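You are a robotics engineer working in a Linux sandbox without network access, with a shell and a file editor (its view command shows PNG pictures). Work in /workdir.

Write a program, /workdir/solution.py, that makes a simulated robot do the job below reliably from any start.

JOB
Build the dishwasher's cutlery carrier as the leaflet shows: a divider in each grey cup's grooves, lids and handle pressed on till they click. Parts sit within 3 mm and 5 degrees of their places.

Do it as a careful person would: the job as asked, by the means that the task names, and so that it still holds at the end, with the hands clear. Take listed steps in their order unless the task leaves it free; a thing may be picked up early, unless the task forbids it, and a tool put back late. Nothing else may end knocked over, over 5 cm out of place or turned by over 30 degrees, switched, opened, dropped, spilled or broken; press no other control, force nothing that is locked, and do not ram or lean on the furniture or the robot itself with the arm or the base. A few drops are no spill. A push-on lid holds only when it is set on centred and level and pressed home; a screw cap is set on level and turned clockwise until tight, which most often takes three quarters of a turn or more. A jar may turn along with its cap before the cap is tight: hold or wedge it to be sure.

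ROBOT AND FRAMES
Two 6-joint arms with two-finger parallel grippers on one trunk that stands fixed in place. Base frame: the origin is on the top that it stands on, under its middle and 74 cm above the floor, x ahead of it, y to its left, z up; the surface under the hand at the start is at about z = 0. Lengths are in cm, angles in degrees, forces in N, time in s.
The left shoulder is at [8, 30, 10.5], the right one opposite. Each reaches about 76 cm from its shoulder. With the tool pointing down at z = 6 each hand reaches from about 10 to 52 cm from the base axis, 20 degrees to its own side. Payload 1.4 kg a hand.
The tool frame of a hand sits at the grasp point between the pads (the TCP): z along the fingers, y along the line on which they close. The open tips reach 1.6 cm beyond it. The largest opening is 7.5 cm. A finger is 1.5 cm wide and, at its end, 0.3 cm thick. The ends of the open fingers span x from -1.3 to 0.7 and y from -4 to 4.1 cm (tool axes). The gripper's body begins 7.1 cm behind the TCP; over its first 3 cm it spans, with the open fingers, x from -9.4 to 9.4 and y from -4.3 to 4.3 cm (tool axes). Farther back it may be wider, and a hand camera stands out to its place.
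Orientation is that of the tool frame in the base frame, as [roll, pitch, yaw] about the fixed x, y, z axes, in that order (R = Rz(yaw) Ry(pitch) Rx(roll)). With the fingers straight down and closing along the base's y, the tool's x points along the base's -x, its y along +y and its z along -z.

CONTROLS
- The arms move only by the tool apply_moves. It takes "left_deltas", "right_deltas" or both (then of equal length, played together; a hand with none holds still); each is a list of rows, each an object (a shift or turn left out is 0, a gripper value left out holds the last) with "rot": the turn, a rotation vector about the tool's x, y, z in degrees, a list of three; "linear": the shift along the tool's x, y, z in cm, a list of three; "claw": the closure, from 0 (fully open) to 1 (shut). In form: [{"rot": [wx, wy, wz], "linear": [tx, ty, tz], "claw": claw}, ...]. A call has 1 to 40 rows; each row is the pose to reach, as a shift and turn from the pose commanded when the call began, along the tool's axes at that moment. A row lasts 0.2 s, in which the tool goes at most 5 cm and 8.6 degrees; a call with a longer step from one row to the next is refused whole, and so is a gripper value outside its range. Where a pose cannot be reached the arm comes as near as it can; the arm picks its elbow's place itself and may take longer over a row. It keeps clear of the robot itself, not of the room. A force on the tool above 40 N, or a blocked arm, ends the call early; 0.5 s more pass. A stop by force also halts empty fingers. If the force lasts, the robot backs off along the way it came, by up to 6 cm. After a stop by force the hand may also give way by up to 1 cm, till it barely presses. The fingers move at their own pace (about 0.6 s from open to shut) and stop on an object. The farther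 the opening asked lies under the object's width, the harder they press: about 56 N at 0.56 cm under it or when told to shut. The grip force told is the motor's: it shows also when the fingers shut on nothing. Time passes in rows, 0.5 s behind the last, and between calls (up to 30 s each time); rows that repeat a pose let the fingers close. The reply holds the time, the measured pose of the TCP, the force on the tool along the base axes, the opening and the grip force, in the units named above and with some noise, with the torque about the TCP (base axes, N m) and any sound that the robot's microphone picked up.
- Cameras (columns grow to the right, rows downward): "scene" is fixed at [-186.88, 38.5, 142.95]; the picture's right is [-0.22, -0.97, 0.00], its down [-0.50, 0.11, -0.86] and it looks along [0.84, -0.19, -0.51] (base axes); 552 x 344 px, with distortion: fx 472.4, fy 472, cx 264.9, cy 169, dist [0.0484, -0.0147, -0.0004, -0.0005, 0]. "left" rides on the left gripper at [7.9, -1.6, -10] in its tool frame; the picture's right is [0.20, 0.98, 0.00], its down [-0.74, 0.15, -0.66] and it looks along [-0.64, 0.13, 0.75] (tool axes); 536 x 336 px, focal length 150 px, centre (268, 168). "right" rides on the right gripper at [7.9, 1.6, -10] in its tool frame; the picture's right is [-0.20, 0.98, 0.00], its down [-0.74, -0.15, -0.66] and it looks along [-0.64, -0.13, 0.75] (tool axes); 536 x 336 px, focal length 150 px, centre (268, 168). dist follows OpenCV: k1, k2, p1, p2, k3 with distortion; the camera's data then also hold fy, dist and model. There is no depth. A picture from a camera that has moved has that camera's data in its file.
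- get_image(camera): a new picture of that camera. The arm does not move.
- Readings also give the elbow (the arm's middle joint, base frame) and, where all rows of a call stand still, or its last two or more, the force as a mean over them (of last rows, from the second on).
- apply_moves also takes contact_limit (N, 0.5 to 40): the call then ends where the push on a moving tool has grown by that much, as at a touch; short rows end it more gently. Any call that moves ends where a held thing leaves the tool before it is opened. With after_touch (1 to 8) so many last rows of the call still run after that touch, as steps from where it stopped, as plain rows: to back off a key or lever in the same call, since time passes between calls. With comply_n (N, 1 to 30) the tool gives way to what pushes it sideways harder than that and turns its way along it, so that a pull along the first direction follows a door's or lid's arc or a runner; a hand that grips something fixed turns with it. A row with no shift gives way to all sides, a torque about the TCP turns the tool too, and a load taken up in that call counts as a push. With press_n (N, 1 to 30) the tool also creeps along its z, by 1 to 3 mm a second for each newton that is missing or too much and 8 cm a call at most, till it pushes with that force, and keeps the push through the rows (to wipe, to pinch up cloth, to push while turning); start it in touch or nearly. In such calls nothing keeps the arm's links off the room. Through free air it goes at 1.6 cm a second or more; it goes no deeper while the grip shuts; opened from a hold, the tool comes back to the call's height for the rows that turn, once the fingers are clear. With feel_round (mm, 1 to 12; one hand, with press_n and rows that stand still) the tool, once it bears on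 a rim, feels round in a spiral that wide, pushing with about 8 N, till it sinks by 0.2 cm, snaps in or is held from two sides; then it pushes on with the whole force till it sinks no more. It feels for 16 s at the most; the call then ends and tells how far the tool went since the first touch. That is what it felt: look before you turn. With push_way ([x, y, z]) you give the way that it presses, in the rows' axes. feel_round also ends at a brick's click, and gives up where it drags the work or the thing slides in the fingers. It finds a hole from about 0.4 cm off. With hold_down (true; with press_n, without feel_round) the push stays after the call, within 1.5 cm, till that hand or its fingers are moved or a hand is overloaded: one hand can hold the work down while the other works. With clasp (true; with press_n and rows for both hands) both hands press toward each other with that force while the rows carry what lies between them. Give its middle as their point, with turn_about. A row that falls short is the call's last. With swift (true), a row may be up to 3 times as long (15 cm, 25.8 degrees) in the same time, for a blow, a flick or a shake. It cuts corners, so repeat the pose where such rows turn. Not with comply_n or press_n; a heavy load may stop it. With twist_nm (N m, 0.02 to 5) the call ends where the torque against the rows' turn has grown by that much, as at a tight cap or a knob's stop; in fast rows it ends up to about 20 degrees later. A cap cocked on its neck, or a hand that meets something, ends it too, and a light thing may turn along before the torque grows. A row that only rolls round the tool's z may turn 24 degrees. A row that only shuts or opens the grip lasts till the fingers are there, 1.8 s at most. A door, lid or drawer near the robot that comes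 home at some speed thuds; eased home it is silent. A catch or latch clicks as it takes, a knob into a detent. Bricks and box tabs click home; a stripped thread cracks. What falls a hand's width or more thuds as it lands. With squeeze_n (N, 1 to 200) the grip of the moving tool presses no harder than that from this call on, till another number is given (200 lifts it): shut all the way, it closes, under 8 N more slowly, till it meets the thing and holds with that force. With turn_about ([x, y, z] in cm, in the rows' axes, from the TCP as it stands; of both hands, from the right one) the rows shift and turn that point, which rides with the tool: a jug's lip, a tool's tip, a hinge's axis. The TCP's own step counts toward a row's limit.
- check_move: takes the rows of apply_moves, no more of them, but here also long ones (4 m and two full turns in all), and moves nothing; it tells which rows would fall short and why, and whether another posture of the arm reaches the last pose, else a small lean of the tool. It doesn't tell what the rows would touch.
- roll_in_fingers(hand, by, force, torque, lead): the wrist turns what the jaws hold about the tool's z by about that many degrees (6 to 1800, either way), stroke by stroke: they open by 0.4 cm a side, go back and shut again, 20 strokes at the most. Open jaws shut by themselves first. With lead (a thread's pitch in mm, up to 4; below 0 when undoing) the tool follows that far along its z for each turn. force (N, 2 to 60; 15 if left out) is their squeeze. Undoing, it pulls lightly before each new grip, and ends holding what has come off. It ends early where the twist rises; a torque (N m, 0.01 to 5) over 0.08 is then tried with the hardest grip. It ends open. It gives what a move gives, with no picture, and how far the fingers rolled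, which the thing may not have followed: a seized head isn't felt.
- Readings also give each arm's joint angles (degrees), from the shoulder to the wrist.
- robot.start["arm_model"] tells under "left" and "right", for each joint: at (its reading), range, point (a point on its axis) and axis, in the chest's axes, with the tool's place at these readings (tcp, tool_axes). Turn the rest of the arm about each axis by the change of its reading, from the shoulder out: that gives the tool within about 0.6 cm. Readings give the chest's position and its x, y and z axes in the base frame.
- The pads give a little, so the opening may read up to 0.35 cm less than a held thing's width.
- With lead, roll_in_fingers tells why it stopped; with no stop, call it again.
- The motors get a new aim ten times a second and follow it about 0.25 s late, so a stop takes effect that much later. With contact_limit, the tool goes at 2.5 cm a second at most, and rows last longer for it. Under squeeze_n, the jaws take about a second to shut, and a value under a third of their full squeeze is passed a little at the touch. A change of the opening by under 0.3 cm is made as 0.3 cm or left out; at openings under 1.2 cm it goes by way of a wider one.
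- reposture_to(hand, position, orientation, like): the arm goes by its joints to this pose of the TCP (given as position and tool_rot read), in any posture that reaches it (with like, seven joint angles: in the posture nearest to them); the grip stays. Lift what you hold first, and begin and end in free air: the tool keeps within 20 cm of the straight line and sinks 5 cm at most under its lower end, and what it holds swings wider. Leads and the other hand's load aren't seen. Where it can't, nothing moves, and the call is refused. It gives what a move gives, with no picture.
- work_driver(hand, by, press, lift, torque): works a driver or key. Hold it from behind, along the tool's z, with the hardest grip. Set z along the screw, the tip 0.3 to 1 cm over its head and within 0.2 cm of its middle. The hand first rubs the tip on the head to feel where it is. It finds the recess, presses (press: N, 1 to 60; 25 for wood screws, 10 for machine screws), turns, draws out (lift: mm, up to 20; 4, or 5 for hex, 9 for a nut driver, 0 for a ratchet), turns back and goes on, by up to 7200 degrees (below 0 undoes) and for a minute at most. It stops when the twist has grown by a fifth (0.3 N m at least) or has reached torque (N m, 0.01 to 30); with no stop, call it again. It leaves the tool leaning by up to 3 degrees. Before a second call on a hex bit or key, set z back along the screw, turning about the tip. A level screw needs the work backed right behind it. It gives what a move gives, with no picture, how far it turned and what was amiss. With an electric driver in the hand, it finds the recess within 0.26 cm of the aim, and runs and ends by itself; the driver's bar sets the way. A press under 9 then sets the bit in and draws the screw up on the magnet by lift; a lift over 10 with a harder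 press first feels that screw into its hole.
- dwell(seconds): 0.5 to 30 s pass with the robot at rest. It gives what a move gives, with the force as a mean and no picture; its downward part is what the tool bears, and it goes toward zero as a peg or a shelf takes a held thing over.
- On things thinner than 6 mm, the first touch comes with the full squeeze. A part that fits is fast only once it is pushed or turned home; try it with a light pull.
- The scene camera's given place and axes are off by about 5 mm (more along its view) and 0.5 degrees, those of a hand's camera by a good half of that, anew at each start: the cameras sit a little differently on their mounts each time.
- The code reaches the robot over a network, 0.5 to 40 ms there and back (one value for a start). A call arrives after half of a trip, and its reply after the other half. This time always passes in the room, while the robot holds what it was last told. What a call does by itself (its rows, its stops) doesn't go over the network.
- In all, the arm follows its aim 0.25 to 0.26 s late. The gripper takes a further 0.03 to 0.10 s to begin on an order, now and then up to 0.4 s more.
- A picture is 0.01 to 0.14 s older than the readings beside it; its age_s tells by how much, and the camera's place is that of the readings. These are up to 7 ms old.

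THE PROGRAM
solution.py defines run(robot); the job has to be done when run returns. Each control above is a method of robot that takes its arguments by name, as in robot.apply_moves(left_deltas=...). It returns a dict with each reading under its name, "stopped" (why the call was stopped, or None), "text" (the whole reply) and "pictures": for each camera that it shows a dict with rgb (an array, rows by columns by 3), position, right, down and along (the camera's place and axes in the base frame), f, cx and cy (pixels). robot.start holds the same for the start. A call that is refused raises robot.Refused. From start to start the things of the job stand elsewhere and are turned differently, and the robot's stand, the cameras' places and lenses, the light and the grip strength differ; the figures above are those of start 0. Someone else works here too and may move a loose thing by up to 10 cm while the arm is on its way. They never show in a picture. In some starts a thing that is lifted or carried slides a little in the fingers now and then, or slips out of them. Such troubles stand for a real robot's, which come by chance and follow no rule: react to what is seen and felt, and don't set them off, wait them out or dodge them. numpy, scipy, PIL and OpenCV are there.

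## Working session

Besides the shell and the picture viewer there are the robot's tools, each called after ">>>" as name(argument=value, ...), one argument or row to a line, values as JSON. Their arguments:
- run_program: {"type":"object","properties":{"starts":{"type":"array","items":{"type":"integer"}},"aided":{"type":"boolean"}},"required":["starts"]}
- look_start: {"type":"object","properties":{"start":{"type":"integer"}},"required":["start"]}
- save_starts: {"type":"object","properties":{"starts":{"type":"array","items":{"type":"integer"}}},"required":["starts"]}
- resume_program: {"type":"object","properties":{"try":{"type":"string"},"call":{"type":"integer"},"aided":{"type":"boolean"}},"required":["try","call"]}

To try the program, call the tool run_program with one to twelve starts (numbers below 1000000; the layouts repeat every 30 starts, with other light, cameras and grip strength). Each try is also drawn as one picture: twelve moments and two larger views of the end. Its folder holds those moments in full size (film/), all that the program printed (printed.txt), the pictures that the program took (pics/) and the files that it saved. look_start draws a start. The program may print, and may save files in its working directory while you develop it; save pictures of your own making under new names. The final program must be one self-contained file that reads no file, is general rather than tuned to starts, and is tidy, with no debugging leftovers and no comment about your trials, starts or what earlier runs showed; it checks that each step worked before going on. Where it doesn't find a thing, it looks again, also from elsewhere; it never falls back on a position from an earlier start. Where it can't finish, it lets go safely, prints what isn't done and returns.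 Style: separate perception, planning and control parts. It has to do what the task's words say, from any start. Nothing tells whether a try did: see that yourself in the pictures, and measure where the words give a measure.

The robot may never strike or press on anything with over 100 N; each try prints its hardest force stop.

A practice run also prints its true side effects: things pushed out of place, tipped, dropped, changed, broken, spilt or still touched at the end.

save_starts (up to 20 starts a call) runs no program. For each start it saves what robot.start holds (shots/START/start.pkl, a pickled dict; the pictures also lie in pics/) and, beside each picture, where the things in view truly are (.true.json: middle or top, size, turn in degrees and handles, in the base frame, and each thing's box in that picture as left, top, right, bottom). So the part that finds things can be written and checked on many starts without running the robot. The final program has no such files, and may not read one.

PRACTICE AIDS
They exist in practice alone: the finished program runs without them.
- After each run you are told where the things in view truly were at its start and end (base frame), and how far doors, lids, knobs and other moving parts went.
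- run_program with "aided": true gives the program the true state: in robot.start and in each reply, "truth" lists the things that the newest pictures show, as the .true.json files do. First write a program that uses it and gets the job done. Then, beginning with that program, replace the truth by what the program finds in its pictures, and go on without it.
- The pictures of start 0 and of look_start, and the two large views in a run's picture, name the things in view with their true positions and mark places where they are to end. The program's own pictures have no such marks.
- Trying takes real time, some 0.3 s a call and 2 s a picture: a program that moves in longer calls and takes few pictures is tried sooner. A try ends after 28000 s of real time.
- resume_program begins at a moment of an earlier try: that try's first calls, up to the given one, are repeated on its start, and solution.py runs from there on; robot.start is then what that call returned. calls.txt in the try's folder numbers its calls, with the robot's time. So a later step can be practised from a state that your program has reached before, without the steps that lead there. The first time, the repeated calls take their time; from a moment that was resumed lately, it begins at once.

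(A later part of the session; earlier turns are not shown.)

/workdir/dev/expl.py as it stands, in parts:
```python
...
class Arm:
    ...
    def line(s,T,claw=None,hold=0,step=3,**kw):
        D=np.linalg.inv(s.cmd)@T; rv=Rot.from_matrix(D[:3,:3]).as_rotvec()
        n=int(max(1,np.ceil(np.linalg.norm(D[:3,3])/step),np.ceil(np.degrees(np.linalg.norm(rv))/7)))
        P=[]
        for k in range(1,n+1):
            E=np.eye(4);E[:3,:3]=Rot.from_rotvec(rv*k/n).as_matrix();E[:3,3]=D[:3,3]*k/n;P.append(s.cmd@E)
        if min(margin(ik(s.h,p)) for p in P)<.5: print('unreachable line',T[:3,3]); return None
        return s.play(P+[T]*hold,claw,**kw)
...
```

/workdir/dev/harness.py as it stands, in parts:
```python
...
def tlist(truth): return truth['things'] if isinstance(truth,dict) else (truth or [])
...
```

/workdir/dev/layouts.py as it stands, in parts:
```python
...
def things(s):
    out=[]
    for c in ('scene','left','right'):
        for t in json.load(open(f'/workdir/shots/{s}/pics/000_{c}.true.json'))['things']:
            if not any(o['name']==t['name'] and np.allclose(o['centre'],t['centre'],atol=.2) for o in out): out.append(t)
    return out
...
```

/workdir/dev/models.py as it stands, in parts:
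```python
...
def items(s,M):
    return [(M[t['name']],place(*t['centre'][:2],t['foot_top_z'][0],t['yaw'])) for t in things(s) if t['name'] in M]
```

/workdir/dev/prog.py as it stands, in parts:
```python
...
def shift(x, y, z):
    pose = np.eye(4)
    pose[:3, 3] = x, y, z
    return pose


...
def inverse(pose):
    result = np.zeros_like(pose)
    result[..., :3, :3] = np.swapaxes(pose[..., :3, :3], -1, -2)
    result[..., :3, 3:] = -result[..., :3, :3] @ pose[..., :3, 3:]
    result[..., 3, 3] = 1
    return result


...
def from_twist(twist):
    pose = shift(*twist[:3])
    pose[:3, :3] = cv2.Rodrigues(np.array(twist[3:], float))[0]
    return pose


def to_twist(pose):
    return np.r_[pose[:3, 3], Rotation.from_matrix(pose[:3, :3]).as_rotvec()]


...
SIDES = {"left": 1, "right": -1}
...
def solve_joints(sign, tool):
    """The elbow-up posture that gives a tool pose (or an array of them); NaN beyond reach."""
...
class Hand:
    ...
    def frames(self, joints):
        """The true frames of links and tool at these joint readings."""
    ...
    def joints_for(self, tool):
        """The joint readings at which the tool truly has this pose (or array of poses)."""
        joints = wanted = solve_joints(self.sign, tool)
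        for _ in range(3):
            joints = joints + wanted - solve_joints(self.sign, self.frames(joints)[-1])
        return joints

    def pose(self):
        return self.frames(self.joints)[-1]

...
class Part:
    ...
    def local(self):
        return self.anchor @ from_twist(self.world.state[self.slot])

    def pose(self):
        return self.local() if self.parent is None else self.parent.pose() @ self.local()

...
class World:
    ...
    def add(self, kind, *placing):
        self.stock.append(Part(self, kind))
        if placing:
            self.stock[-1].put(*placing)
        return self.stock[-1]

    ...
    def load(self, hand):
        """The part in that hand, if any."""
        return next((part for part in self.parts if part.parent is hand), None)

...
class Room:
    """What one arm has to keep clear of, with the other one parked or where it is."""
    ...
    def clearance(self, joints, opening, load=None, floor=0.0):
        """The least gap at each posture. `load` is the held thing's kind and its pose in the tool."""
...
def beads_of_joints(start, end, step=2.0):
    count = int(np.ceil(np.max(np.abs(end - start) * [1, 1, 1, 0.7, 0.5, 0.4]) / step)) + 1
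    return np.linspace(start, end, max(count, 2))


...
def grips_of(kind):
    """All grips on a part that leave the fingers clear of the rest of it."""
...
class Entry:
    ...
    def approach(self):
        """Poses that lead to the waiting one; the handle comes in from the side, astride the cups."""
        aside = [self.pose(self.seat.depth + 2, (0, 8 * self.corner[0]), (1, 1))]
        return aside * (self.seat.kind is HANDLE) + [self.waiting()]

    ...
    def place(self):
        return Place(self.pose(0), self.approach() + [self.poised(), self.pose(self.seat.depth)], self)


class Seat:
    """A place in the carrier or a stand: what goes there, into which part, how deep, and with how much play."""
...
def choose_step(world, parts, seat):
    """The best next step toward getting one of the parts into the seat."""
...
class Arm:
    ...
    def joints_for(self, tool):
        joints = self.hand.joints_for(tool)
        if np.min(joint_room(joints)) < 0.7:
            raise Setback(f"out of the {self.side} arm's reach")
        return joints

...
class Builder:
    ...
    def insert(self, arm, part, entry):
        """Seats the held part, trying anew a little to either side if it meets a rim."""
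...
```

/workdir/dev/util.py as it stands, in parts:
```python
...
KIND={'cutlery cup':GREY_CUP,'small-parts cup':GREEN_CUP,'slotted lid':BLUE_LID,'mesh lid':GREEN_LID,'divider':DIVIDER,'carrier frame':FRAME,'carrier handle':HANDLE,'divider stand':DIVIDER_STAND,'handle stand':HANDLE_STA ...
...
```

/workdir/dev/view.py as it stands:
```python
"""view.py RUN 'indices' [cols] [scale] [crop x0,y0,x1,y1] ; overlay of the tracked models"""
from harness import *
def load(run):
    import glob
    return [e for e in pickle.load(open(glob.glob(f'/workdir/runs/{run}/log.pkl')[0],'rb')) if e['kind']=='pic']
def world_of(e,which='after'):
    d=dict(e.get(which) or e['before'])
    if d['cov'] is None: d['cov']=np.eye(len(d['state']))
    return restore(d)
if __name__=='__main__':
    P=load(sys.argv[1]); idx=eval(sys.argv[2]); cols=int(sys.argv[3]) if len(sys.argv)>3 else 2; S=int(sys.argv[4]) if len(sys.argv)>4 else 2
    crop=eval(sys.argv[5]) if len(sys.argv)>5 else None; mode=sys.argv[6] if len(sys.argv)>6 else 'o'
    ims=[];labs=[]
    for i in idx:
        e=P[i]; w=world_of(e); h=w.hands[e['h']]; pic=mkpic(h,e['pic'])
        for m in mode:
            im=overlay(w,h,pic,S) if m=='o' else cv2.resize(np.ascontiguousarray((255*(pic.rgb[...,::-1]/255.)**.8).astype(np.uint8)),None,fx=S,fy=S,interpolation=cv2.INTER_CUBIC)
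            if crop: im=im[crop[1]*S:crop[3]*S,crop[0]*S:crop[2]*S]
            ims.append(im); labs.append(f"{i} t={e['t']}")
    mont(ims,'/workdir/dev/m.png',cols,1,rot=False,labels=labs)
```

```bash
cd /workdir/dev; cat > plot.py <<'E'
import numpy as np,cv2
def scatter(x,y,c,xl,yl,W=420,H=300,title=''):
    im=np.full((H,W,3),255,np.uint8); P=lambda a,b:(int((a-xl[0])/(xl[1]-xl[0])*W),int(H-(b-yl[0])/(yl[1]-yl[0])*H))
    for g in np.arange(np.ceil(xl[0]*2)/2,xl[1],.5): cv2.line(im,P(g,yl[0]),P(g,yl[1]),(120,)*3 if abs(g)<1e-6 else (220,)*3)
    for g in np.arange(np.ceil(yl[0]*5)/5,yl[1],.2): cv2.line(im,P(xl[0],g),P(xl[1],g),(120,)*3 if abs(g)<1e-6 else (220,)*3)
    cols=[(255,0,0),(0,160,0),(0,0,255),(200,0,200),(0,180,180),(0,0,0)]; u=list(np.unique(c))
    for a,b,k in zip(x,y,c): cv2.circle(im,P(a,b),2,cols[u.index(k)%6],-1)
    cv2.putText(im,title,(5,18),0,.6,(0,0,0),1); cv2.rectangle(im,(0,0),(W-1,H-1),(0,0,0)); return im
E
python3 - <<'E'
import numpy as np,cv2
from plot import scatter
R=np.load('fric.npy'); m=R[:,1]==-1
ims=[scatter(np.clip(R[m,3+j],-1.9,1.9),R[m,9+j],R[m,0],(-2,2),(-.8,.8),title=f'joint {j}') for j in range(6)]
cv2.imwrite('m.png',np.vstack([np.hstack(ims[:3]),np.hstack(ims[3:])]))
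E
```

```text
(no output)
```

View /workdir/dev/m.png

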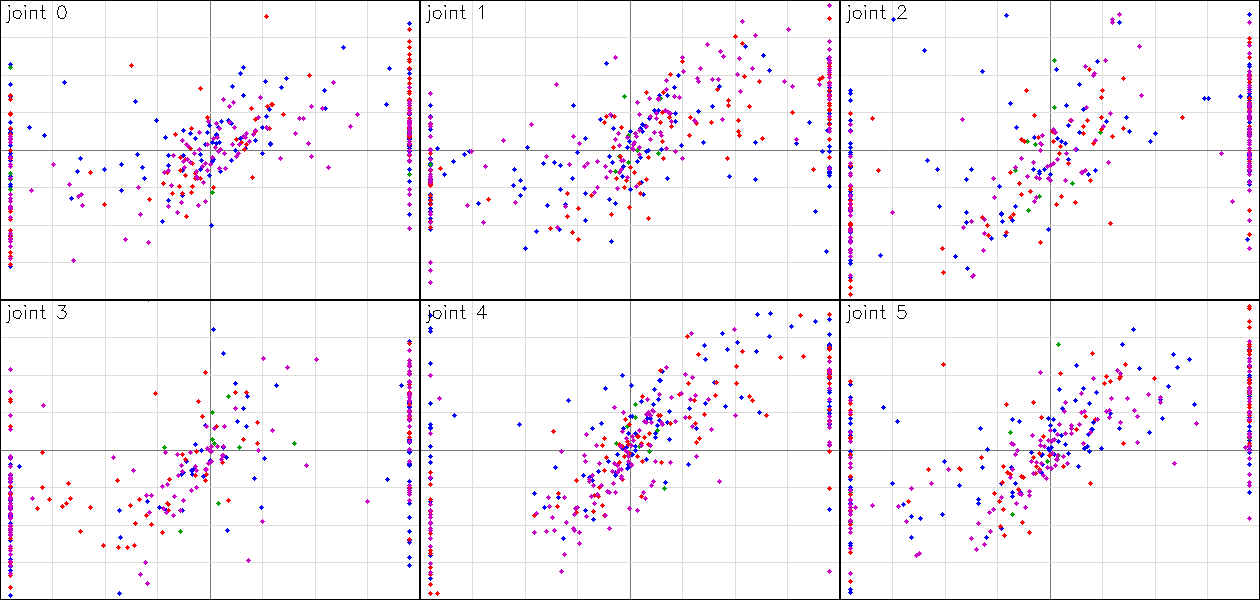

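```bash
cd /workdir/dev; python3 - <<'E'
from harness import *
L=pickle.load(open('/workdir/runs/012_start31/log.pkl','rb'))
def T(rep,h):
    t=shift(*rep[h+'_position']); t[:3,:3]=Rotation.from_euler('xyz',rep[h+'_tool_rot'],degrees=True).as_matrix(); return t
M=[e for e in L if e['kind']=='move']
st=pickle.load(open(f'/workdir/shots/1/start.pkl','rb'))
cmd={h:T(st,h) for h in SIDES}
for e in M:
    h='left' if 'left_deltas' in e['kw'] else 'right'; r=e['kw'][h+'_deltas'][-1]; rep=e['rep']
    cmd[h]=cmd[h]@from_twist(np.r_[r['linear'],np.radians(r['rot'])])
    if 176<=e['n']<=192 or 245<e['n']<268:
        q=solve_joints(-1,T(rep,'right')); a=solve_joints(-1,cmd['right'])
        print(e['n'],rep['t'],h[0],len(e['kw'][h+'_deltas']),q,a-q,rep['right_position'])
E
```

```text
177 297.9 r 14 [ 38.79 -34.95 109.83  76.92  76.23 -21.63] [-0.34 -0.13  0.14  0.23 -0.56 -0.74] [17.5, -17.7, 21.28]
179 299.6 r 4 [ 39.13 -36.79 113.75  72.67  75.04 -21.37] [ 0.33  0.01  0.1  -0.34  0.14  0.15] [17.64, -16.99, 20.33]
181 300.8 r 2 [ 39.68 -36.27 113.6   72.77  76.07 -21.01] [ 0.03  0.34 -0.63  0.22  0.2  -0.09] [17.76, -17.03, 20.22]
182 301.7 r 2 [ 39.01 -36.25 113.18  72.97  75.21 -21.78] [ 0.16  0.1  -0.38 -0.04  0.26  0.12] [17.8, -17.01, 20.44]
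183 305.8 r 18 [ 46.33 -24.92 109.35  76.11  82.37 -16.92] [ 0.03  0.2   0.26 -0.57  0.31  0.28] [18.25, -15.81, 18.7]
185 307.8 r 6 [ 46.2  -25.84 112.43  73.81  82.17 -17.03] [-0.27 -0.19  0.15 -0.58 -0.16 -0.25] [18.23, -15.82, 17.63]
187 311.9 r 12 [ 46.71 -28.31 131.52  57.12  82.34 -16.54] [-0.25 -0.06  0.67 -0.95  0.01  0.04] [18.2, -15.63, 9.91]
189 313.2 r 2 [ 46.48 -28.28 131.5   57.16  82.18 -16.48] [-0.03 -0.09  0.68 -0.98  0.18 -0.02] [18.21, -15.65, 9.91]
190 315.1 r 7 [ 44.83 -30.73 123.88  67.14  81.94 -18.3 ] [ 0.08  0.18 -0.42  0.05 -0.15  0.23] [17.72, -16.99, 13.77]
192 318.5 r 13 [  3.97  -7.86 110.42  52.81  91.47   7.34] [ 0.02  0.31 -0.32 -0.36  0.21  0.4 ] [35.58, -27.81, 13.5]
247 396.3 r 4 [ 51.62 -20.15 116.2   71.7   89.55 -13.67] [-0.03 -0.16  0.3  -0.31 -0.47 -0.47] [18.4, -15.81, 14.26]
249 397.4 r 2 [ 51.5  -19.91 116.21  71.65  89.08 -14.19] [ 0.41  0.19  0.06 -0.11  0.12  0.16] [18.38, -15.74, 14.18]
250 401.6 r 18 [ 46.17 -25.82 123.01  65.28  82.31 -17.18] [ 0.35 -0.29  0.86 -0.9   0.14  0.08] [18.34, -15.79, 12.94]
252 403.4 r 6 [ 46.39 -25.93 123.22  65.35  82.4  -17.08] [-0.01  1.21  1.8   1.29  0.17  0.02] [18.22, -15.84, 12.86]
253 405.2 r 6 [ 46.45 -25.75 123.44  65.39  82.35 -17.06] [-0.06  1.93  3.16  2.37  0.32 -0.01] [18.13, -15.88, 12.7]
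254 406.7 r 5 [ 46.55 -25.69 123.85  65.    82.4  -16.98] [-0.15  2.55  3.93  3.59  0.34 -0.1 ] [18.12, -15.86, 12.5]
255 408.8 r 8 [ 46.27 -25.79 123.21  64.89  82.43 -16.97] [ 0.09 -0.07 -0.16  0.36  0.02 -0.08] [18.39, -15.72, 12.85]
256 409.9 r 2 [ 46.33 -25.71 123.16  64.96  82.48 -16.93] [ 0.04 -0.14 -0.1   0.29 -0.03 -0.12] [18.38, -15.72, 12.85]
257 411.7 r 6 [ 44.58 -26.18 114.52  74.53  82.17 -18.53] [ 0.36 -0.53  0.03  0.04 -0.13  0.15] [18.04, -16.9, 16.66]
259 415.9 r 16 [-25.31 -24.08  93.15  80.94  89.35  -0.44] [ 0.19 -0.33 -0.01  0.25  0.56  0.36] [24.3, -38.48, 25.94]
260 419.1 l 13 [-25.25 -24.09  93.15  80.94  89.48  -0.39] [ 0.13 -0.32 -0.02  0.24  0.43  0.31] [24.29, -38.49, 25.94]
262 420.8 l 5 [-25.25 -24.07  93.11  80.96  89.52  -0.3 ] [ 0.14 -0.34  0.02  0.23  0.38  0.23] [24.29, -38.5, 25.95]
264 422.4 l 5 [-25.25 -24.07  93.11  80.96  89.52  -0.3 ] [ 0.14 -0.34  0.02  0.23  0.38  0.23] [24.29, -38.5, 25.95]
265 423.8 l 1 [-25.25 -24.06  93.08  80.98  89.52  -0.3 ] [ 0.14 -0.35  0.05  0.21  0.38  0.23] [24.29, -38.5, 25.96]
266 425.5 l 6 [-25.25 -24.06  93.08  80.98  89.52  -0.3 ] [ 0.14 -0.35  0.05  0.21  0.38  0.23] [24.29, -38.5, 25.96]
```

```bash
cd /workdir/dev; python3 view.py 012_start40 "[83,85,88,90]" 2 3 "(170,60,370,210)" ro | tail -1; python3 -c "
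import cv2; im=cv2.imread('m.png'); print(im.shape)"; python3 view.py 012_start40 "[88,90]" 2 2 None o; cp m.png m1.png;  python3 view.py 012_start40 "[83,85]" 2 4 "(190,70,350,200)" r
```

```text
(1800, 1200, 3)
```

View /workdir/dev/m.png

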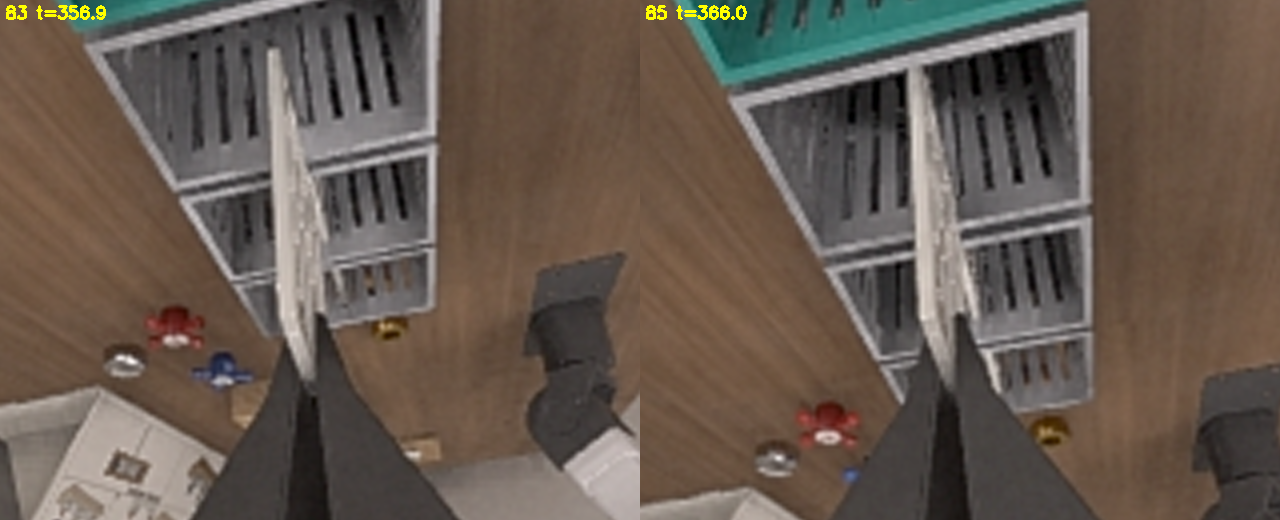

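View /workdir/dev/m1.png

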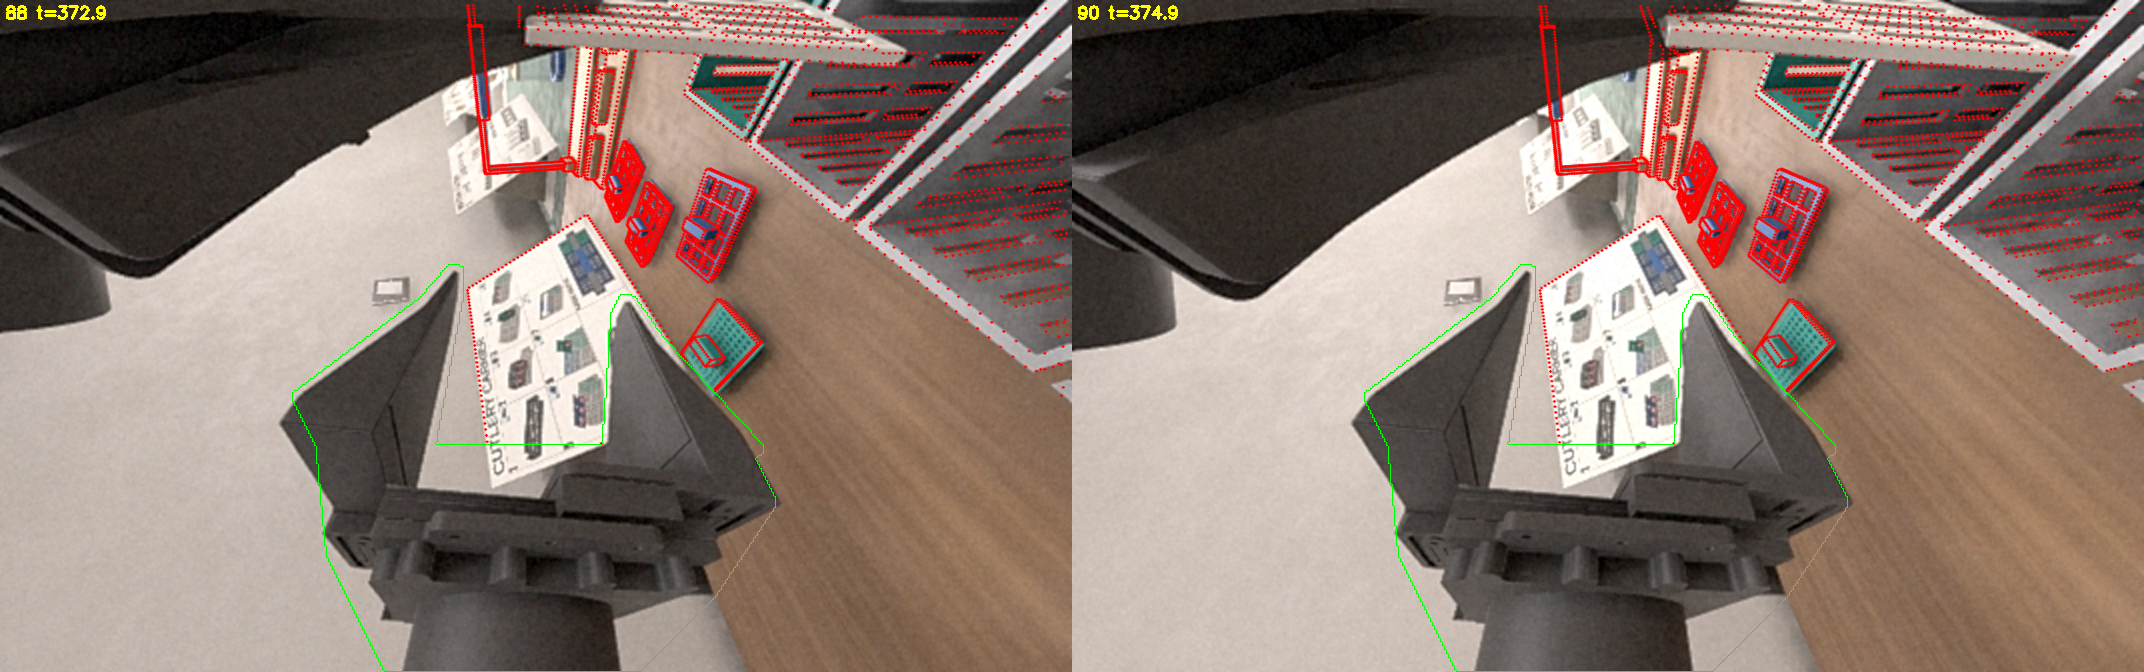

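```bash
cd /workdir; sed -n '535,720p' runs/012_start33/trace.txt | grep -v "^   #" | cut -c1-215 | sed 's/others.*//' | awk 'NR>14 && NR<62'
```

```text
[657.4 #479] divider right cost 2.32 [-1  1]
  pic235 #481 t=662.1 r jump 0.37 0.75  divider2:0.67/89/0.75 e=[ 0.33  0.21 -0.22] 1.2 tilt 0.8/0 
  pic236 #483 t=663.6 r jump 0.09 0.10  divider2:0.68/87/0.75 e=[ 0.31  0.2  -0.22] 1.3 tilt 0.8/0 
[667.0 #485] width 0.24
  pic237 #487 t=668.7 r jump 0.39 0.41  divider2:0.69/88/0.65 e=[ 0.13 -0.05 -0.16] 0.5 tilt 0.7/1 
  pic238 #489 t=673.3 r jump 0.15 0.45  divider2:0.61/81/0.65 e=[ 0.23  0.2  -0.19] 0.1 tilt 12.7/13 grey_cup1:0.73/369/0.70 e=[0.3  0.23 0.02] -0.7 tilt 0.2/0 
  pic239 #491 t=675.1 r jump 0.02 0.05  divider2:0.61/80/0.65 e=[ 0.21  0.18 -0.19] 0.2 tilt 12.0/12 grey_cup1:0.76/369/0.70 e=[0.3  0.23 0.02] -0.7 tilt 0.1/0 
  pic240 #494 t=680.4 r jump 0.05 0.15  divider2:0.61/72/0.60 e=[ 0.23  0.09 -0.22] 0.3 tilt 0.1/0 grey_cup1:0.70/318/0.70 e=[0.29 0.23 0.01] 0.3 tilt 0.1/0 
[680.4 #494] level 8.85 8.82 [-0.05  0.07  8.82 -0.09  0.08  0.05]
  pic241 #496 t=682.3 r jump 0.03 0.13  divider2:0.60/64/0.52 e=[ 0.23  0.06 -0.11] 0.4 tilt 0.2/0 grey_cup1:0.69/336/0.69 e=[0.3  0.23 0.01] 0.3 tilt 0.1/0 
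[682.3 #496] level 7.80 7.74 [-0.09  0.07  7.72 -0.06  0.25  0.13]
  pic242 #498 t=686.5 r jump 0.05 0.16  divider2:0.00/0/0.00 BAD e=[ 0.25  0.02 -0.2 ] 0.3 tilt 0.5/0 grey_cup1:0.73/183/0.51 e=[0.28 0.2  0.  ] 0.2 tilt 0.1/0 
[686.5 #498] level -0.20 -0.13 [-0.11  0.03 -0.15 -0.06  0.47  0.1 ]
  pic243 #501 t=689.6 r jump 0.06 0.13  divider2:0.79/25/0.28 BAD e=[ 0.28  0.09 -0.05] 0.2 tilt 0.1/0 
[689.6 #501] haul grey cup right 1.64 [22.65 -0.68]
  pic244 #503 t=694.1 r jump 0.10 0.21  grey_cup0:0.65/221/0.70 e=[0.33 0.14 0.02] 0.3 tilt 0.0/0 
  pic245 #505 t=695.9 r jump 0.05 0.08  grey_cup0:0.63/225/0.68 e=[0.33 0.14 0.02] 0.3 tilt 0.0/0 
[699.2 #507] width 0.24
  pic246 #511 t=704.8 r jump 0.05 0.11  grey_cup0:0.68/232/0.75 e=[ 0.23 -0.02 -0.01] -0.3 tilt 0.4/0 frame0:0.68/48/0.11 e=[ 0.23 -0.02 -0.  ] -0.4 tilt 0.0/0 
[704.8 #511] divider right cost 2.98 [-1  1]
  pic247 #513 t=709.3 r jump 0.25 0.51  divider1:0.76/95/0.75 e=[-0.27  0.1  -0.19] 0.5 tilt 1.4/0 
  pic248 #515 t=710.8 r jump 0.07 0.11  divider1:0.72/96/0.75 e=[-0.16  0.17 -0.17] 0.9 tilt 1.2/0 
[715.2 #518] width 0.24
  pic249 #520 t=716.9 r jump 0.12 0.17  divider1:0.71/88/0.65 e=[ 0.04  0.15 -0.2 ] 0.2 tilt 1.0/1 
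  pic250 #522 t=721.1 r jump 0.17 0.44  divider1:0.62/84/0.65 e=[ 0.26 -0.06 -0.22] 0.8 tilt 12.2/12 grey_cup2:0.73/377/0.70 e=[ 0.24  0.08 -0.02] -0.2 tilt 0.4/0 
  pic251 #524 t=722.7 r jump 0.03 0.08  divider1:0.59/84/0.65 e=[ 0.22 -0.07 -0.2 ] 0.8 tilt 11.8/11 grey_cup2:0.74/363/0.70 e=[ 0.22  0.1  -0.02] -0.2 tilt 0.4/0 
  pic252 #529 t=730.1 r jump 0.02 0.07  divider1:0.63/76/0.60 e=[ 0.26 -0.11 -0.14] 1.0 tilt 0.7/1 grey_cup2:0.72/314/0.71 e=[ 0.22  0.12 -0.02] -0.2 tilt 0.4/0 
[730.1 #529] level 8.85 8.94 [-0.1  -0.07  8.93  0.22 -0.11  0.14]
  pic253 #531 t=732.1 r jump 0.03 0.04  divider1:0.62/73/0.55 e=[ 0.16 -0.13 -0.16] 0.7 tilt 1.1/1 grey_cup2:0.67/324/0.71 e=[ 0.19 -0.   -0.12] -0.1 tilt 0.4/1 
[732.1 #531] level 7.80 8.55 [ 0.07 -0.18  8.51 -0.84 -0.9  -0.23]
[732.1 #531] attempt failed
  pic255 #535 t=739.2 r jump 0.01 0.05  divider1:0.60/81/0.65 e=[ 0.16 -0.06 -0.15] 0.6 tilt 12.3/12 grey_cup2:0.75/366/0.69 e=[ 0.17  0.11 -0.02] -0.2 tilt 0.4/0 
  pic256 #536 t=739.2 l jump 0.08 0.26  divider1:0.50/229/1.00 e=[ 0.12  0.07 -0.07] 0.6 tilt 12.4/12 grey_cup2:0.60/275/0.55 e=[ 0.05  0.56 -0.02] 1.0 tilt 0.4/0 
  pic257 #538 t=741.3 r jump 0.02 0.05  divider1:0.56/77/0.63 e=[ 0.05  0.13 -0.1 ] 1.6 tilt 12.3/11 grey_cup2:0.74/375/0.70 e=[ 0.04  0.23 -0.01] 0.0 tilt 0.4/0 
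  pic258 #539 t=741.3 l jump 0.06 0.12  divider1:0.55/250/1.00 e=[ 0.03  0.09 -0.13] 1.4 tilt 12.1/11 grey_cup2:0.59/247/0.48 e=[-0.    0.12 -0.02] -0.2 tilt 0.4/0 
  pic259 #542 t=746.9 r jump 0.07 0.17  divider1:0.60/69/0.57 e=[ 0.13  0.17 -0.1 ] 1.1 tilt 0.5/1 grey_cup2:0.71/308/0.71 e=[ 0.05  0.28 -0.01] -0.1 tilt 0.5/0 
  pic260 #543 t=746.9 l jump 0.03 0.06  divider1:0.57/233/0.94 e=[ 0.13  0.13 -0.1 ] 1.0 tilt 0.5/1 grey_cup2:0.58/218/0.45 e=[ 0.03  0.21 -0.  ] -0.2 tilt 0.5/0 
[746.9 #543] level 8.85 8.86 [0.   0.17 8.85 0.06 0.18 0.2 ]
  pic261 #545 t=749.1 r jump 0.05 0.16  divider1:0.56/65/0.50 e=[ 0.13  0.08 -0.11] 1.2 tilt 0.7/0 grey_cup2:0.70/331/0.70 e=[0.13 0.12 0.  ] -0.3 tilt 0.5/0 
  pic262 #546 t=749.1 l jump 0.02 0.04  divider1:0.57/228/0.89 e=[ 0.14  0.08 -0.12] 1.2 tilt 0.6/0 grey_cup2:0.65/222/0.45 e=[0.1  0.22 0.01] -0.3 tilt 0.5/0 
[749.1 #546] level 7.80 8.04 [-0.    0.02  8.02  0.02 -0.45  0.45]
  pic263 #548 t=753.6 r jump 0.16 0.32  divider1:0.00/0/0.00 BAD e=[ 0.25  0.06 -0.02] 0.4 tilt 1.4/0 grey_cup2:0.70/213/0.55 e=[0.22 0.04 0.01] -0.6 tilt 0.3/0 
  pic264 #549 t=753.6 l jump 0.09 0.14  divider1:0.32/41/0.23 BAD e=[ 0.22  0.03 -0.02] 0.6 tilt 1.3/0 grey_cup2:0.70/360/0.71 e=[0.2  0.44 0.01] -0.3 tilt 0.4/0 
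[753.6 #549] level -0.20 0.68 [-0.3  -0.08  0.62 -0.48 -1.35 -0.09]
[753.6 #549] attempt failed
  pic265 #551 t=757.4 r jump 0.04 0.05  divider1:0.50/77/0.63 e=[ 0.26  0.11 -0.05] 1.4 tilt 10.4/9 grey_cup2:0.21/364/0.69 BAD e=[ 0.3   0.03 -3.29] 0.1 tilt 0.4/5 
  pic266 #552 t=757.4 l jump 0.17 0.32  divider1:0.50/235/1.00 e=[ 0.18  0.1  -0.07] 1.3 tilt 10.3/9 grey_cup2:0.27/281/0.52 BAD e=[ 0.19  0.01 -3.29] 0.1 tilt 0.4/5 
```

```bash
cd /workdir/dev; python3 - <<'E'
from harness import *
L=[e for e in pickle.load(open('/workdir/runs/012_start31/log.pkl','rb')) if e['kind']=='pic']
seen=set()
for e in L[:16]+L[-40:]:
    for t in tlist(e['truth']):
        if t['name'] in KIND:
            k=(t['name'],tuple(t['foot_top_z']),t['centre'][2])
            if k not in seen and t['tilt']==0: seen.add(k); print({k:v for k,v in t.items() if k not in('box','boxes','handles')})
E
```

```text
{'name': 'carrier frame', 'centre': [20.7, -11.5, 1.8], 'size': [29.6, 9.7, 3.6], 'yaw': 177.0, 'tilt': 0, 'foot_top_z': [0.0, 3.6]}
{'name': 'cutlery cup', 'centre': [14.2, 10.0, 5.0], 'size': [5.8, 9.0, 10.0], 'yaw': -123.0, 'tilt': 0, 'foot_top_z': [0.0, 10.0]}
{'name': 'divider', 'centre': [22.0, -26.8, 5.7], 'size': [5.1, 0.3, 8.9], 'yaw': -4.0, 'tilt': 0, 'foot_top_z': [1.2, 10.1]}
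{'name': 'small-parts cup', 'centre': [31.8, 17.2, 5.0], 'size': [5.8, 9.0, 10.0], 'yaw': -84.0, 'tilt': 0, 'foot_top_z': [0.0, 10.0]}
{'name': 'slotted lid', 'centre': [42.5, -17.9, 1.3], 'size': [5.8, 9.0, 2.6], 'yaw': 108.0, 'tilt': 0, 'foot_top_z': [0.0, 2.6]}
{'name': 'mesh lid', 'centre': [44.9, 28.5, 1.3], 'size': [5.8, 9.0, 2.6], 'yaw': 64.0, 'tilt': 0, 'foot_top_z': [0.0, 2.6]}
{'name': 'carrier handle', 'centre': [27.5, -36.3, 10.1], 'size': [28.1, 2.4, 17.8], 'yaw': 2.0, 'tilt': 0, 'foot_top_z': [1.2, 19.0]}
{'name': 'divider stand', 'centre': [29.8, -27.3, 1.5], 'size': [23.0, 6.0, 3.0], 'yaw': -4.0, 'tilt': 0, 'foot_top_z': [0.0, 3.0]}
{'name': 'handle stand', 'centre': [27.5, -36.3, 1.7], 'size': [30.0, 6.0, 3.4], 'yaw': 2.0, 'tilt': 0, 'foot_top_z': [0.0, 3.4]}
{'name': 'cutlery cup', 'centre': [20.4, -12.7, 5.4], 'size': [5.8, 9.0, 10.0], 'yaw': -118.0, 'tilt': 0, 'foot_top_z': [0.4, 10.4]}
{'name': 'divider', 'centre': [23.4, -7.2, 5.2], 'size': [5.1, 0.3, 8.9], 'yaw': 63.0, 'tilt': 0, 'foot_top_z': [0.7, 9.6]}
{'name': 'cutlery cup', 'centre': [17.6, -18.2, 5.4], 'size': [5.8, 9.0, 10.0], 'yaw': 63.0, 'tilt': 0, 'foot_top_z': [0.4, 10.5]}
{'name': 'small-parts cup', 'centre': [26.2, -1.7, 5.4], 'size': [5.8, 9.0, 10.0], 'yaw': -117.0, 'tilt': 0, 'foot_top_z': [0.4, 10.4]}
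{'name': 'slotted lid', 'centre': [17.6, -18.1, 11.1], 'size': [5.8, 9.0, 2.6], 'yaw': -117.0, 'tilt': 0, 'foot_top_z': [9.8, 12.5]}
{'name': 'slotted lid', 'centre': [23.4, -7.2, 11.1], 'size': [5.8, 9.0, 2.6], 'yaw': -117.0, 'tilt': 0, 'foot_top_z': [9.8, 12.4]}
{'name': 'mesh lid', 'centre': [26.2, -1.7, 11.1], 'size': [5.8, 9.0, 2.6], 'yaw': -117.0, 'tilt': 0, 'foot_top_z': [9.8, 12.4]}
{'name': 'carrier handle', 'centre': [22.5, -10.3, 12.1], 'size': [28.1, 2.4, 17.8], 'yaw': 65.0, 'tilt': 0, 'foot_top_z': [3.2, 21.1]}
{'name': 'divider', 'centre': [23.9, -7.5, 5.1], 'size': [5.1, 0.3, 8.9], 'yaw': 65.0, 'tilt': 0, 'foot_top_z': [0.7, 9.6]}
{'name': 'carrier handle', 'centre': [22.5, -10.4, 11.1], 'size': [28.1, 2.4, 17.8], 'yaw': 64.0, 'tilt': 0, 'foot_top_z': [2.2, 20.0]}
{'name': 'carrier handle', 'centre': [22.5, -10.4, 11.1], 'size': [28.1, 2.4, 17.8], 'yaw': 64.0, 'tilt': 0, 'foot_top_z': [2.2, 20.1]}
{'name': 'carrier handle', 'centre': [22.5, -10.4, 9.5], 'size': [28.1, 2.4, 17.8], 'yaw': 64.0, 'tilt': 0, 'foot_top_z': [0.5, 18.4]}
{'name': 'carrier handle', 'centre': [22.6, -10.3, 9.4], 'size': [28.1, 2.4, 17.8], 'yaw': 64.0, 'tilt': 0, 'foot_top_z': [0.5, 18.4]}
{'name': 'carrier handle', 'centre': [22.6, -10.4, 9.3], 'size': [28.1, 2.4, 17.8], 'yaw': 64.0, 'tilt': 0, 'foot_top_z': [0.4, 18.2]}
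```

```bash
cd /workdir/dev; python3 view.py 012_start33 "[256,236]" 2 2 None o; python3 -c "
import cv2; im=cv2.imread('m.png'); cv2.imwrite('m.png',cv2.resize(im,None,fx=.85,fy=.85,interpolation=cv2.INTER_AREA))"
```

```text
(no output)
```

View /workdir/dev/m.png

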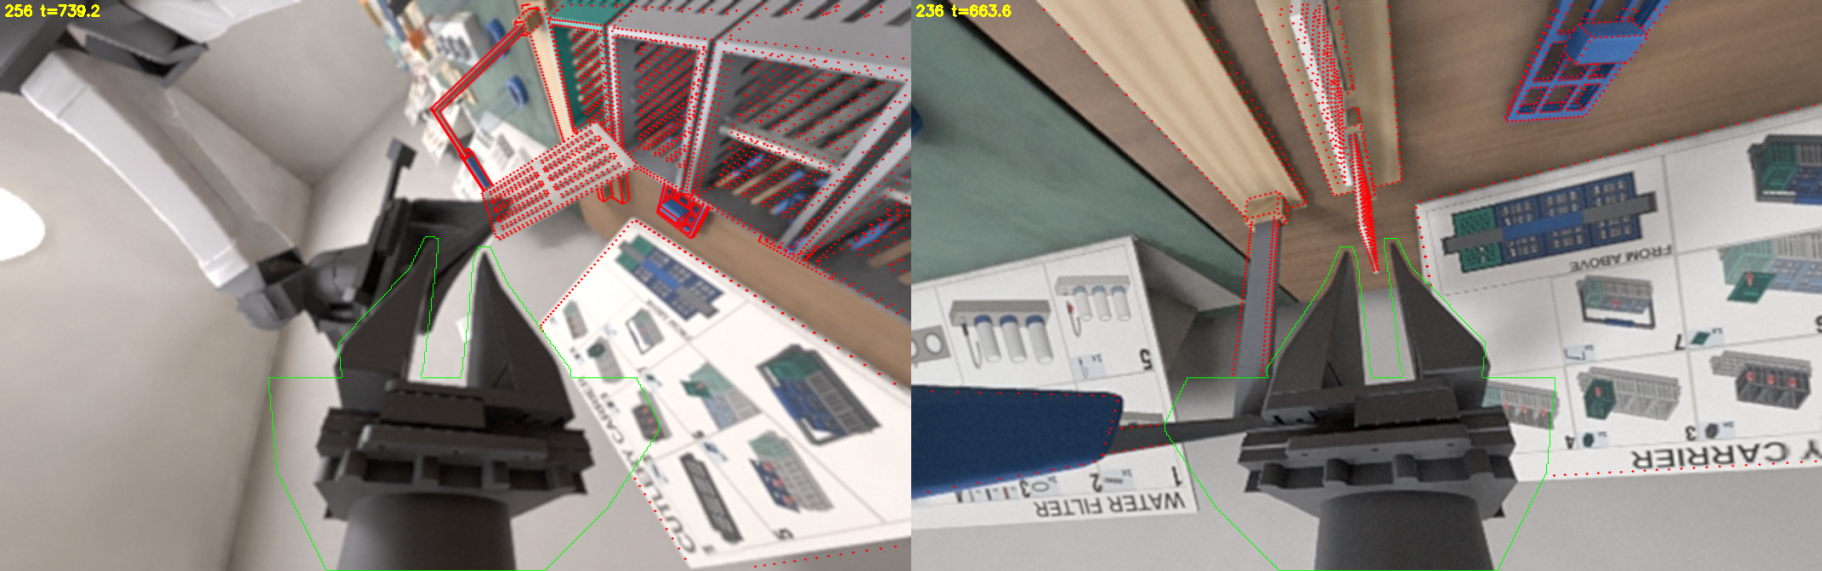

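```bash
cd /workdir/dev; python3 - <<'E'
from view import *
for run in ('012_start33','012_start31'):
  P=load(run)
  for i in (16,20,30,45,60,80,150,230,235,236):
    if i>=len(P): continue
    w=world_of(P[i]); st=w.all(DIVIDER_STAND)[0]
    print(run,i,'stand',st.pose()[:3,3],to_twist(st.pose())[3:5]*57,[ (p.local()[:3,3]) for p in w.all(DIVIDER) if p.parent is st],'hs',w.all(HANDLE_STAND)[0].pose()[2,3].round(2),w.all(HANDLE)[0].pose()[2,3].round(2),'fr',w.all(FRAME)[0].pose()[2,3].round(2))
E
```

```text
012_start33 16 stand [ 38.38 -35.15  -0.03] [-0.02 -0.04] [array([-7.76, -0.11,  1.2 ]), array([-0.  , -0.05,  1.2 ]), array([ 7.78, -0.05,  1.2 ])] hs -0.0 1.19 fr -0.01
012_start33 20 stand [ 38.36 -35.18  -0.03] [-0.02 -0.04] [array([-7.76, -0.11,  1.2 ]), array([-0.01, -0.05,  1.2 ]), array([ 7.78, -0.05,  1.2 ])] hs -0.0 1.19 fr -0.02
012_start33 30 stand [ 38.34 -35.23  -0.03] [-0.04 -0.06] [array([-7.76, -0.11,  1.2 ]), array([-0.  , -0.05,  1.2 ]), array([ 7.78, -0.05,  1.2 ])] hs -0.07 1.1 fr 0.02
012_start33 45 stand [ 38.22 -35.21  -0.05] [-0.05 -0.06] [array([-7.75, -0.11,  1.2 ]), array([ 0.01, -0.05,  1.2 ]), array([ 7.78, -0.05,  1.2 ])] hs -0.09 1.08 fr 0.04
012_start33 60 stand [ 38.25 -35.31  -0.1 ] [-0.07 -0.08] [array([-7.73, -0.1 ,  1.2 ]), array([ 0.07, -0.06,  1.2 ]), array([ 7.8 , -0.04,  1.2 ])] hs -0.08 1.09 fr 0.04
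012_start33 80 stand [ 38.28 -35.34  -0.15] [-0.18 -0.11] [array([-7.74, -0.1 ,  1.2 ]), array([ 0.08, -0.07,  1.22]), array([ 7.81, -0.05,  1.21])] hs -0.07 1.1 fr 0.05
012_start33 150 stand [ 38.28 -35.35  -0.16] [-0.42 -0.14] [array([-7.73, -0.1 ,  1.21]), array([ 0.08, -0.06,  1.23]), array([7.84, 0.08, 1.18])] hs -0.13 1.03 fr 0.04
012_start33 230 stand [ 38.45 -35.09  -0.16] [-0.4  -0.12] [array([ 0.09, -0.04,  1.22]), array([7.84, 0.09, 1.18])] hs -0.09 1.09 fr 0.02
012_start33 235 stand [ 38.4  -35.09  -0.16] [-0.37 -0.13] [array([ 0.09, -0.04,  1.22]), array([7.84, 0.08, 1.17])] hs -0.04 1.14 fr 0.05
012_start33 236 stand [ 38.38 -35.1   -0.16] [-0.38 -0.14] [array([ 0.09, -0.04,  1.22]), array([7.84, 0.09, 1.17])] hs -0.06 1.12 fr 0.05
012_start31 16 stand [ 29.85 -27.45   0.01] [-0.04  0.02] [array([-7.88, -0.09,  1.2 ]), array([-0.05, -0.09,  1.2 ]), array([ 7.8 , -0.09,  1.2 ])] hs -0.02 1.18 fr 0.0
012_start31 20 stand [ 28.94 -27.25   0.04] [-0.03  0.  ] [array([-7.89, -0.09,  1.2 ]), array([-0.06, -0.09,  1.22]), array([ 7.79, -0.09,  1.2 ])] hs -0.03 1.18 fr 0.0
012_start31 30 stand [ 29.2  -27.43  -0.04] [-0.14 -0.03] [array([-7.89, -0.09,  1.2 ]), array([-0.06, -0.09,  1.21]), array([ 7.8 , -0.09,  1.21])] hs -0.06 1.13 fr 0.05
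012_start31 45 stand [ 29.21 -27.43  -0.06] [-0.21 -0.  ] [array([-7.88, -0.09,  1.2 ]), array([-0.05, -0.09,  1.21]), array([ 7.82, -0.09,  1.21])] hs -0.07 1.12 fr 0.04
012_start31 60 stand [ 29.26 -27.44  -0.08] [-0.21  0.02] [array([-7.89, -0.08,  1.2 ]), array([-0.05, -0.09,  1.21]), array([ 7.82, -0.09,  1.21])] hs -0.07 1.11 fr 0.07
012_start31 80 stand [ 29.03 -27.48  -0.12] [-0.59  0.12] [array([-7.93, -0.01,  1.22])] hs -0.09 1.11 fr 0.06
012_start31 150 stand [ 28.63 -27.36   0.02] [-0.59  0.07] [] hs -0.09 4.1 fr 0.02
```

```bash
cd /workdir/dev; python3 - <<'E'
from layouts import things
print([ (s,[t['yaw'] for t in things(s) if t['name']=='carrier frame']) for s in range(30)])
E
cat /workdir/runs/012_start31/printed.txt | tail -5; cat t_feat.py | head -30
```

```text
[(0, [-86.0]), (1, [177.0]), (2, [88.0]), (3, [-94.0]), (4, [113.0]), (5, [-94.0]), (6, [87.0]), (7, [-88.0]), (8, [-93.0]), (9, [-90.0]), (10, [-95.0]), (11, [-98.0]), (12, [-91.0]), (13, [107.0]), (14, [62.0]), (15, [-90.0]), (16, [-82.0]), (17, [100.0]), (18, [-85.0]), (19, [-98.0]), (20, [85.0]), (21, [100.0]), (22, [-99.0]), (23, [-69.0]), (24, [-90.0]), (25, [-90.0]), (26, [-83.0]), (27, [95.0]), (28, [-82.0]), (29, [-79.0])]
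Setback: out of the left arm's reach
Setback: the handle does not go in
The carrier is built.
calls 461 sim 685.0 real 1320 cpu 123
from view import *
KIND['carrier leaflet']=LEAFLET
def allthings(run,P):
    s=int(run.split('start')[-1]); T=list(things(s%30))
    for e in P:
        for t in tlist(e['truth']):
            if not any(o['name']==t['name'] and np.allclose(o['centre'],t['centre'],atol=.5) for o in T): T.append(t)
    return s,T
def setup(run,n=18):
    P=load(run)[:n]; s,T=allthings(run,P)
    class R: start=pickle.load(open(f'/workdir/shots/{s%30}/start.pkl','rb'))
    b=Builder(R); w=b.world; pics=[]
    for i,e in enumerate(P):
        h=w.hands[e['h']]; j,h.opening=e['before']['joints'][e['h']]; h.assume(j)
        if i%9<3: w.measure_mount(h,Picture(e['pic'],h))
        pics.append(Picture(e['pic'],h))
    return b,w,pics,T
def place_truth(w,T):
    used=[]
    for root in w.missing():
        k={DIVIDER_STAND:DIVIDER,HANDLE_STAND:HANDLE}.get(root.kind,root.kind)
        ts=[t for t in T if KIND.get(t['name']) is k and not any(t is u for u in used)]
        if not ts or k is LEAFLET: continue
        c=np.mean([t['centre'][:2] for t in ts],0) if k is DIVIDER else ts[0]['centre'][:2]
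        used.append(ts[0]); root.lay(on_table(*c,ts[0]['yaw']),.1)
if __name__=='__main__':
  rows=[]
  for run in sys.argv[1].split(','):
    b,w,pics,T=setup(run); place_truth(w,T)
    for _ in range(2):
```

```bash
cd /workdir; ls runs/012_start31/film; python3 -c "
import cv2; im=cv2.imread('runs/012_start31/film.png'); print(im.shape); h=im.shape[0]; cv2.imwrite('dev/m.png',im[int(h*.58):])"
```

```text
00_0s.png
01_26s.png
02_55s.png
03_109s.png
04_143s.png
05_179s.png
06_235s.png
07_298s.png
08_370s.png
09_463s.png
10_575s.png
11_685s.png
(1000, 1280, 3)
```

View /workdir/dev/m.png

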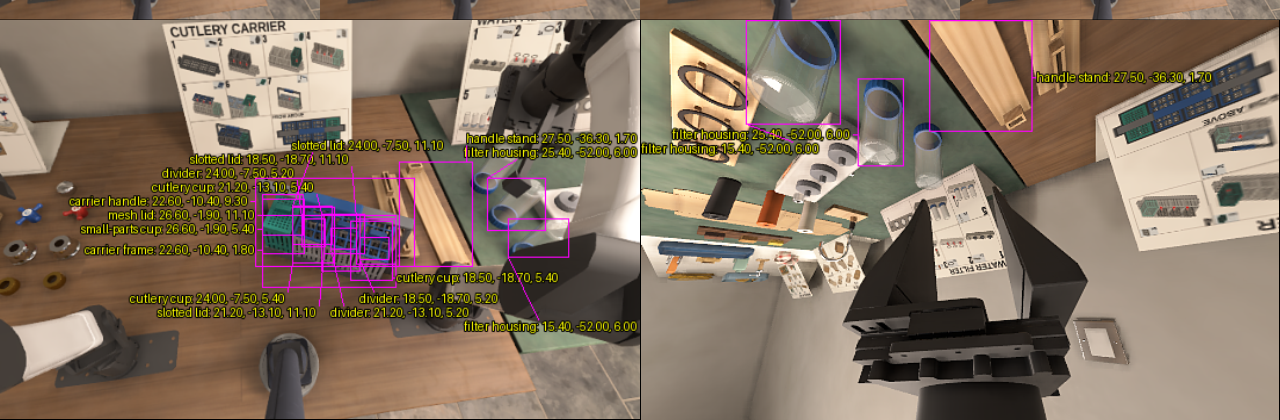

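```bash
cd /workdir/dev; ls ../runs/012_start32/pics | head -4; cat > t_route.py <<'E'
from view import *
P=load('012_start32'); w=world_of(P[34]); h=w.hands['left']; part=w.load(h)
h.grip=min(grips_of(GREY_CUP),key=lambda g:sum(gap(g.pose,inverse(part.local()))))
fr=w.all(FRAME)[0]; way=np.sign(fr.pose()[1,0])
seat=Seat(GREY_CUP,fr,shift(way*BAY_PITCH*-.5,0,FRAME_FLOOR),2.5,np.eye(6))
step=choose_step(w,[part],seat)
goal=h.joints_for(step.place.entry.approach()[0]@inverse(part.local()))
room=Room(w,h); load_=(part.kind,part.local())
print(h.joints,goal)
if __name__=='__main__':
  path=beads_of_joints(h.joints,goal,4)
  t=time.time(); g=room.clearance(path,.23,load_,2.5); print(time.time()-t,len(path)); print(g)
  print(h.frames(path)[-1][::3,:3,3])
  print([(p.kind.name,p.pose()[:2,3].round(0)) for p in w.parts])
E
python3 t_route.py
```

```text
000_left.json
000_left.png
000_right.json
000_right.png
[126.15 -12.62 114.36  75.89 110.52  95.04] [ 75.76  45.85  34.39  77.73  86.55 -18.13]
0.008552074432373047 21
[ 0.18  0.44 -0.29 -1.1  -1.9  -3.08 -2.9  -3.25 -3.38 -4.86 -5.58 -4.3  -3.3  -2.93 -3.19 -0.81  0.52 -0.05 -0.14 -0.13  1.1 ]
[[ -3.97  11.34  11.92]
 [ -4.29   7.2   13.76]
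 [ -3.34   2.56  15.09]
 [ -0.99  -2.27  15.85]
 [  2.75  -6.95  16.02]
 [  7.81 -11.13  15.63]
 [ 13.98 -14.5   14.73]]
[('frame', array([ 24., -11.])), ('green cup', array([32., 22.])), ('mesh lid', array([39.,  3.])), ('slotted lid', array([ 37., -14.])), ('slotted lid', array([40., -6.])), ('slotted lid', array([ 38., -24.])), ('divider stand', array([ 33., -33.])), ('divider', array([ 26., -33.])), ('divider', array([ 33., -33.])), ('divider', array([ 41., -32.])), ('handle stand', array([ 28., -44.])), ('handle', array([ 29., -44.])), ('leaflet', array([ 51., -16.])), ('grey cup', array([24., -2.])), ('grey cup', array([24., -8.])), ('grey cup', array([-2., 15.]))]
```

```bash
cd /workdir; ls runs/012_start32/pics | grep png | tr '\n' ' ' | cut -c1-500; echo; du -sh runs; df -h . | tail -1; cp -r src dev/src_v3; python3 - <<'E'
import sys; sys.path.insert(0,'dev')
from view import *
P=load('012_start32'); print([(e['k'],e['n'],e['h']) for e in P[:5]],len(P)); 
im=cv2.imread(sorted(__import__('glob').glob('runs/012_start32/pics/*png'))[3])[...,::-1]; print(np.abs(im.astype(int)-P[0]['pic']['rgb']).max())
E
```

```text
000_left.png 000_right.png 000_scene.png 006_left.png 008_left.png 010_left.png 013_left.png 015_left.png 018_left.png 020_left.png 023_left.png 027_right.png 029_right.png 031_right.png 034_right.png 036_right.png 039_right.png 041_right.png 044_right.png 048_left.png 050_left.png 055_left.png 057_left.png 059_left.png 064_left.png 067_left.png 070_left.png 073_left.png 075_left.png 082_left.png 084_left.png 088_left.png 093_left.png 096_left.png 099_left.png 102_left.png 104_left.png 108_left.

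1.7G	runs
/dev/vda        252G  3.4G   78G   5% /
[(0, 4, 'left'), (1, 6, 'left'), (2, 8, 'left'), (3, 10, 'left'), (4, 12, 'left')] 35
0
```

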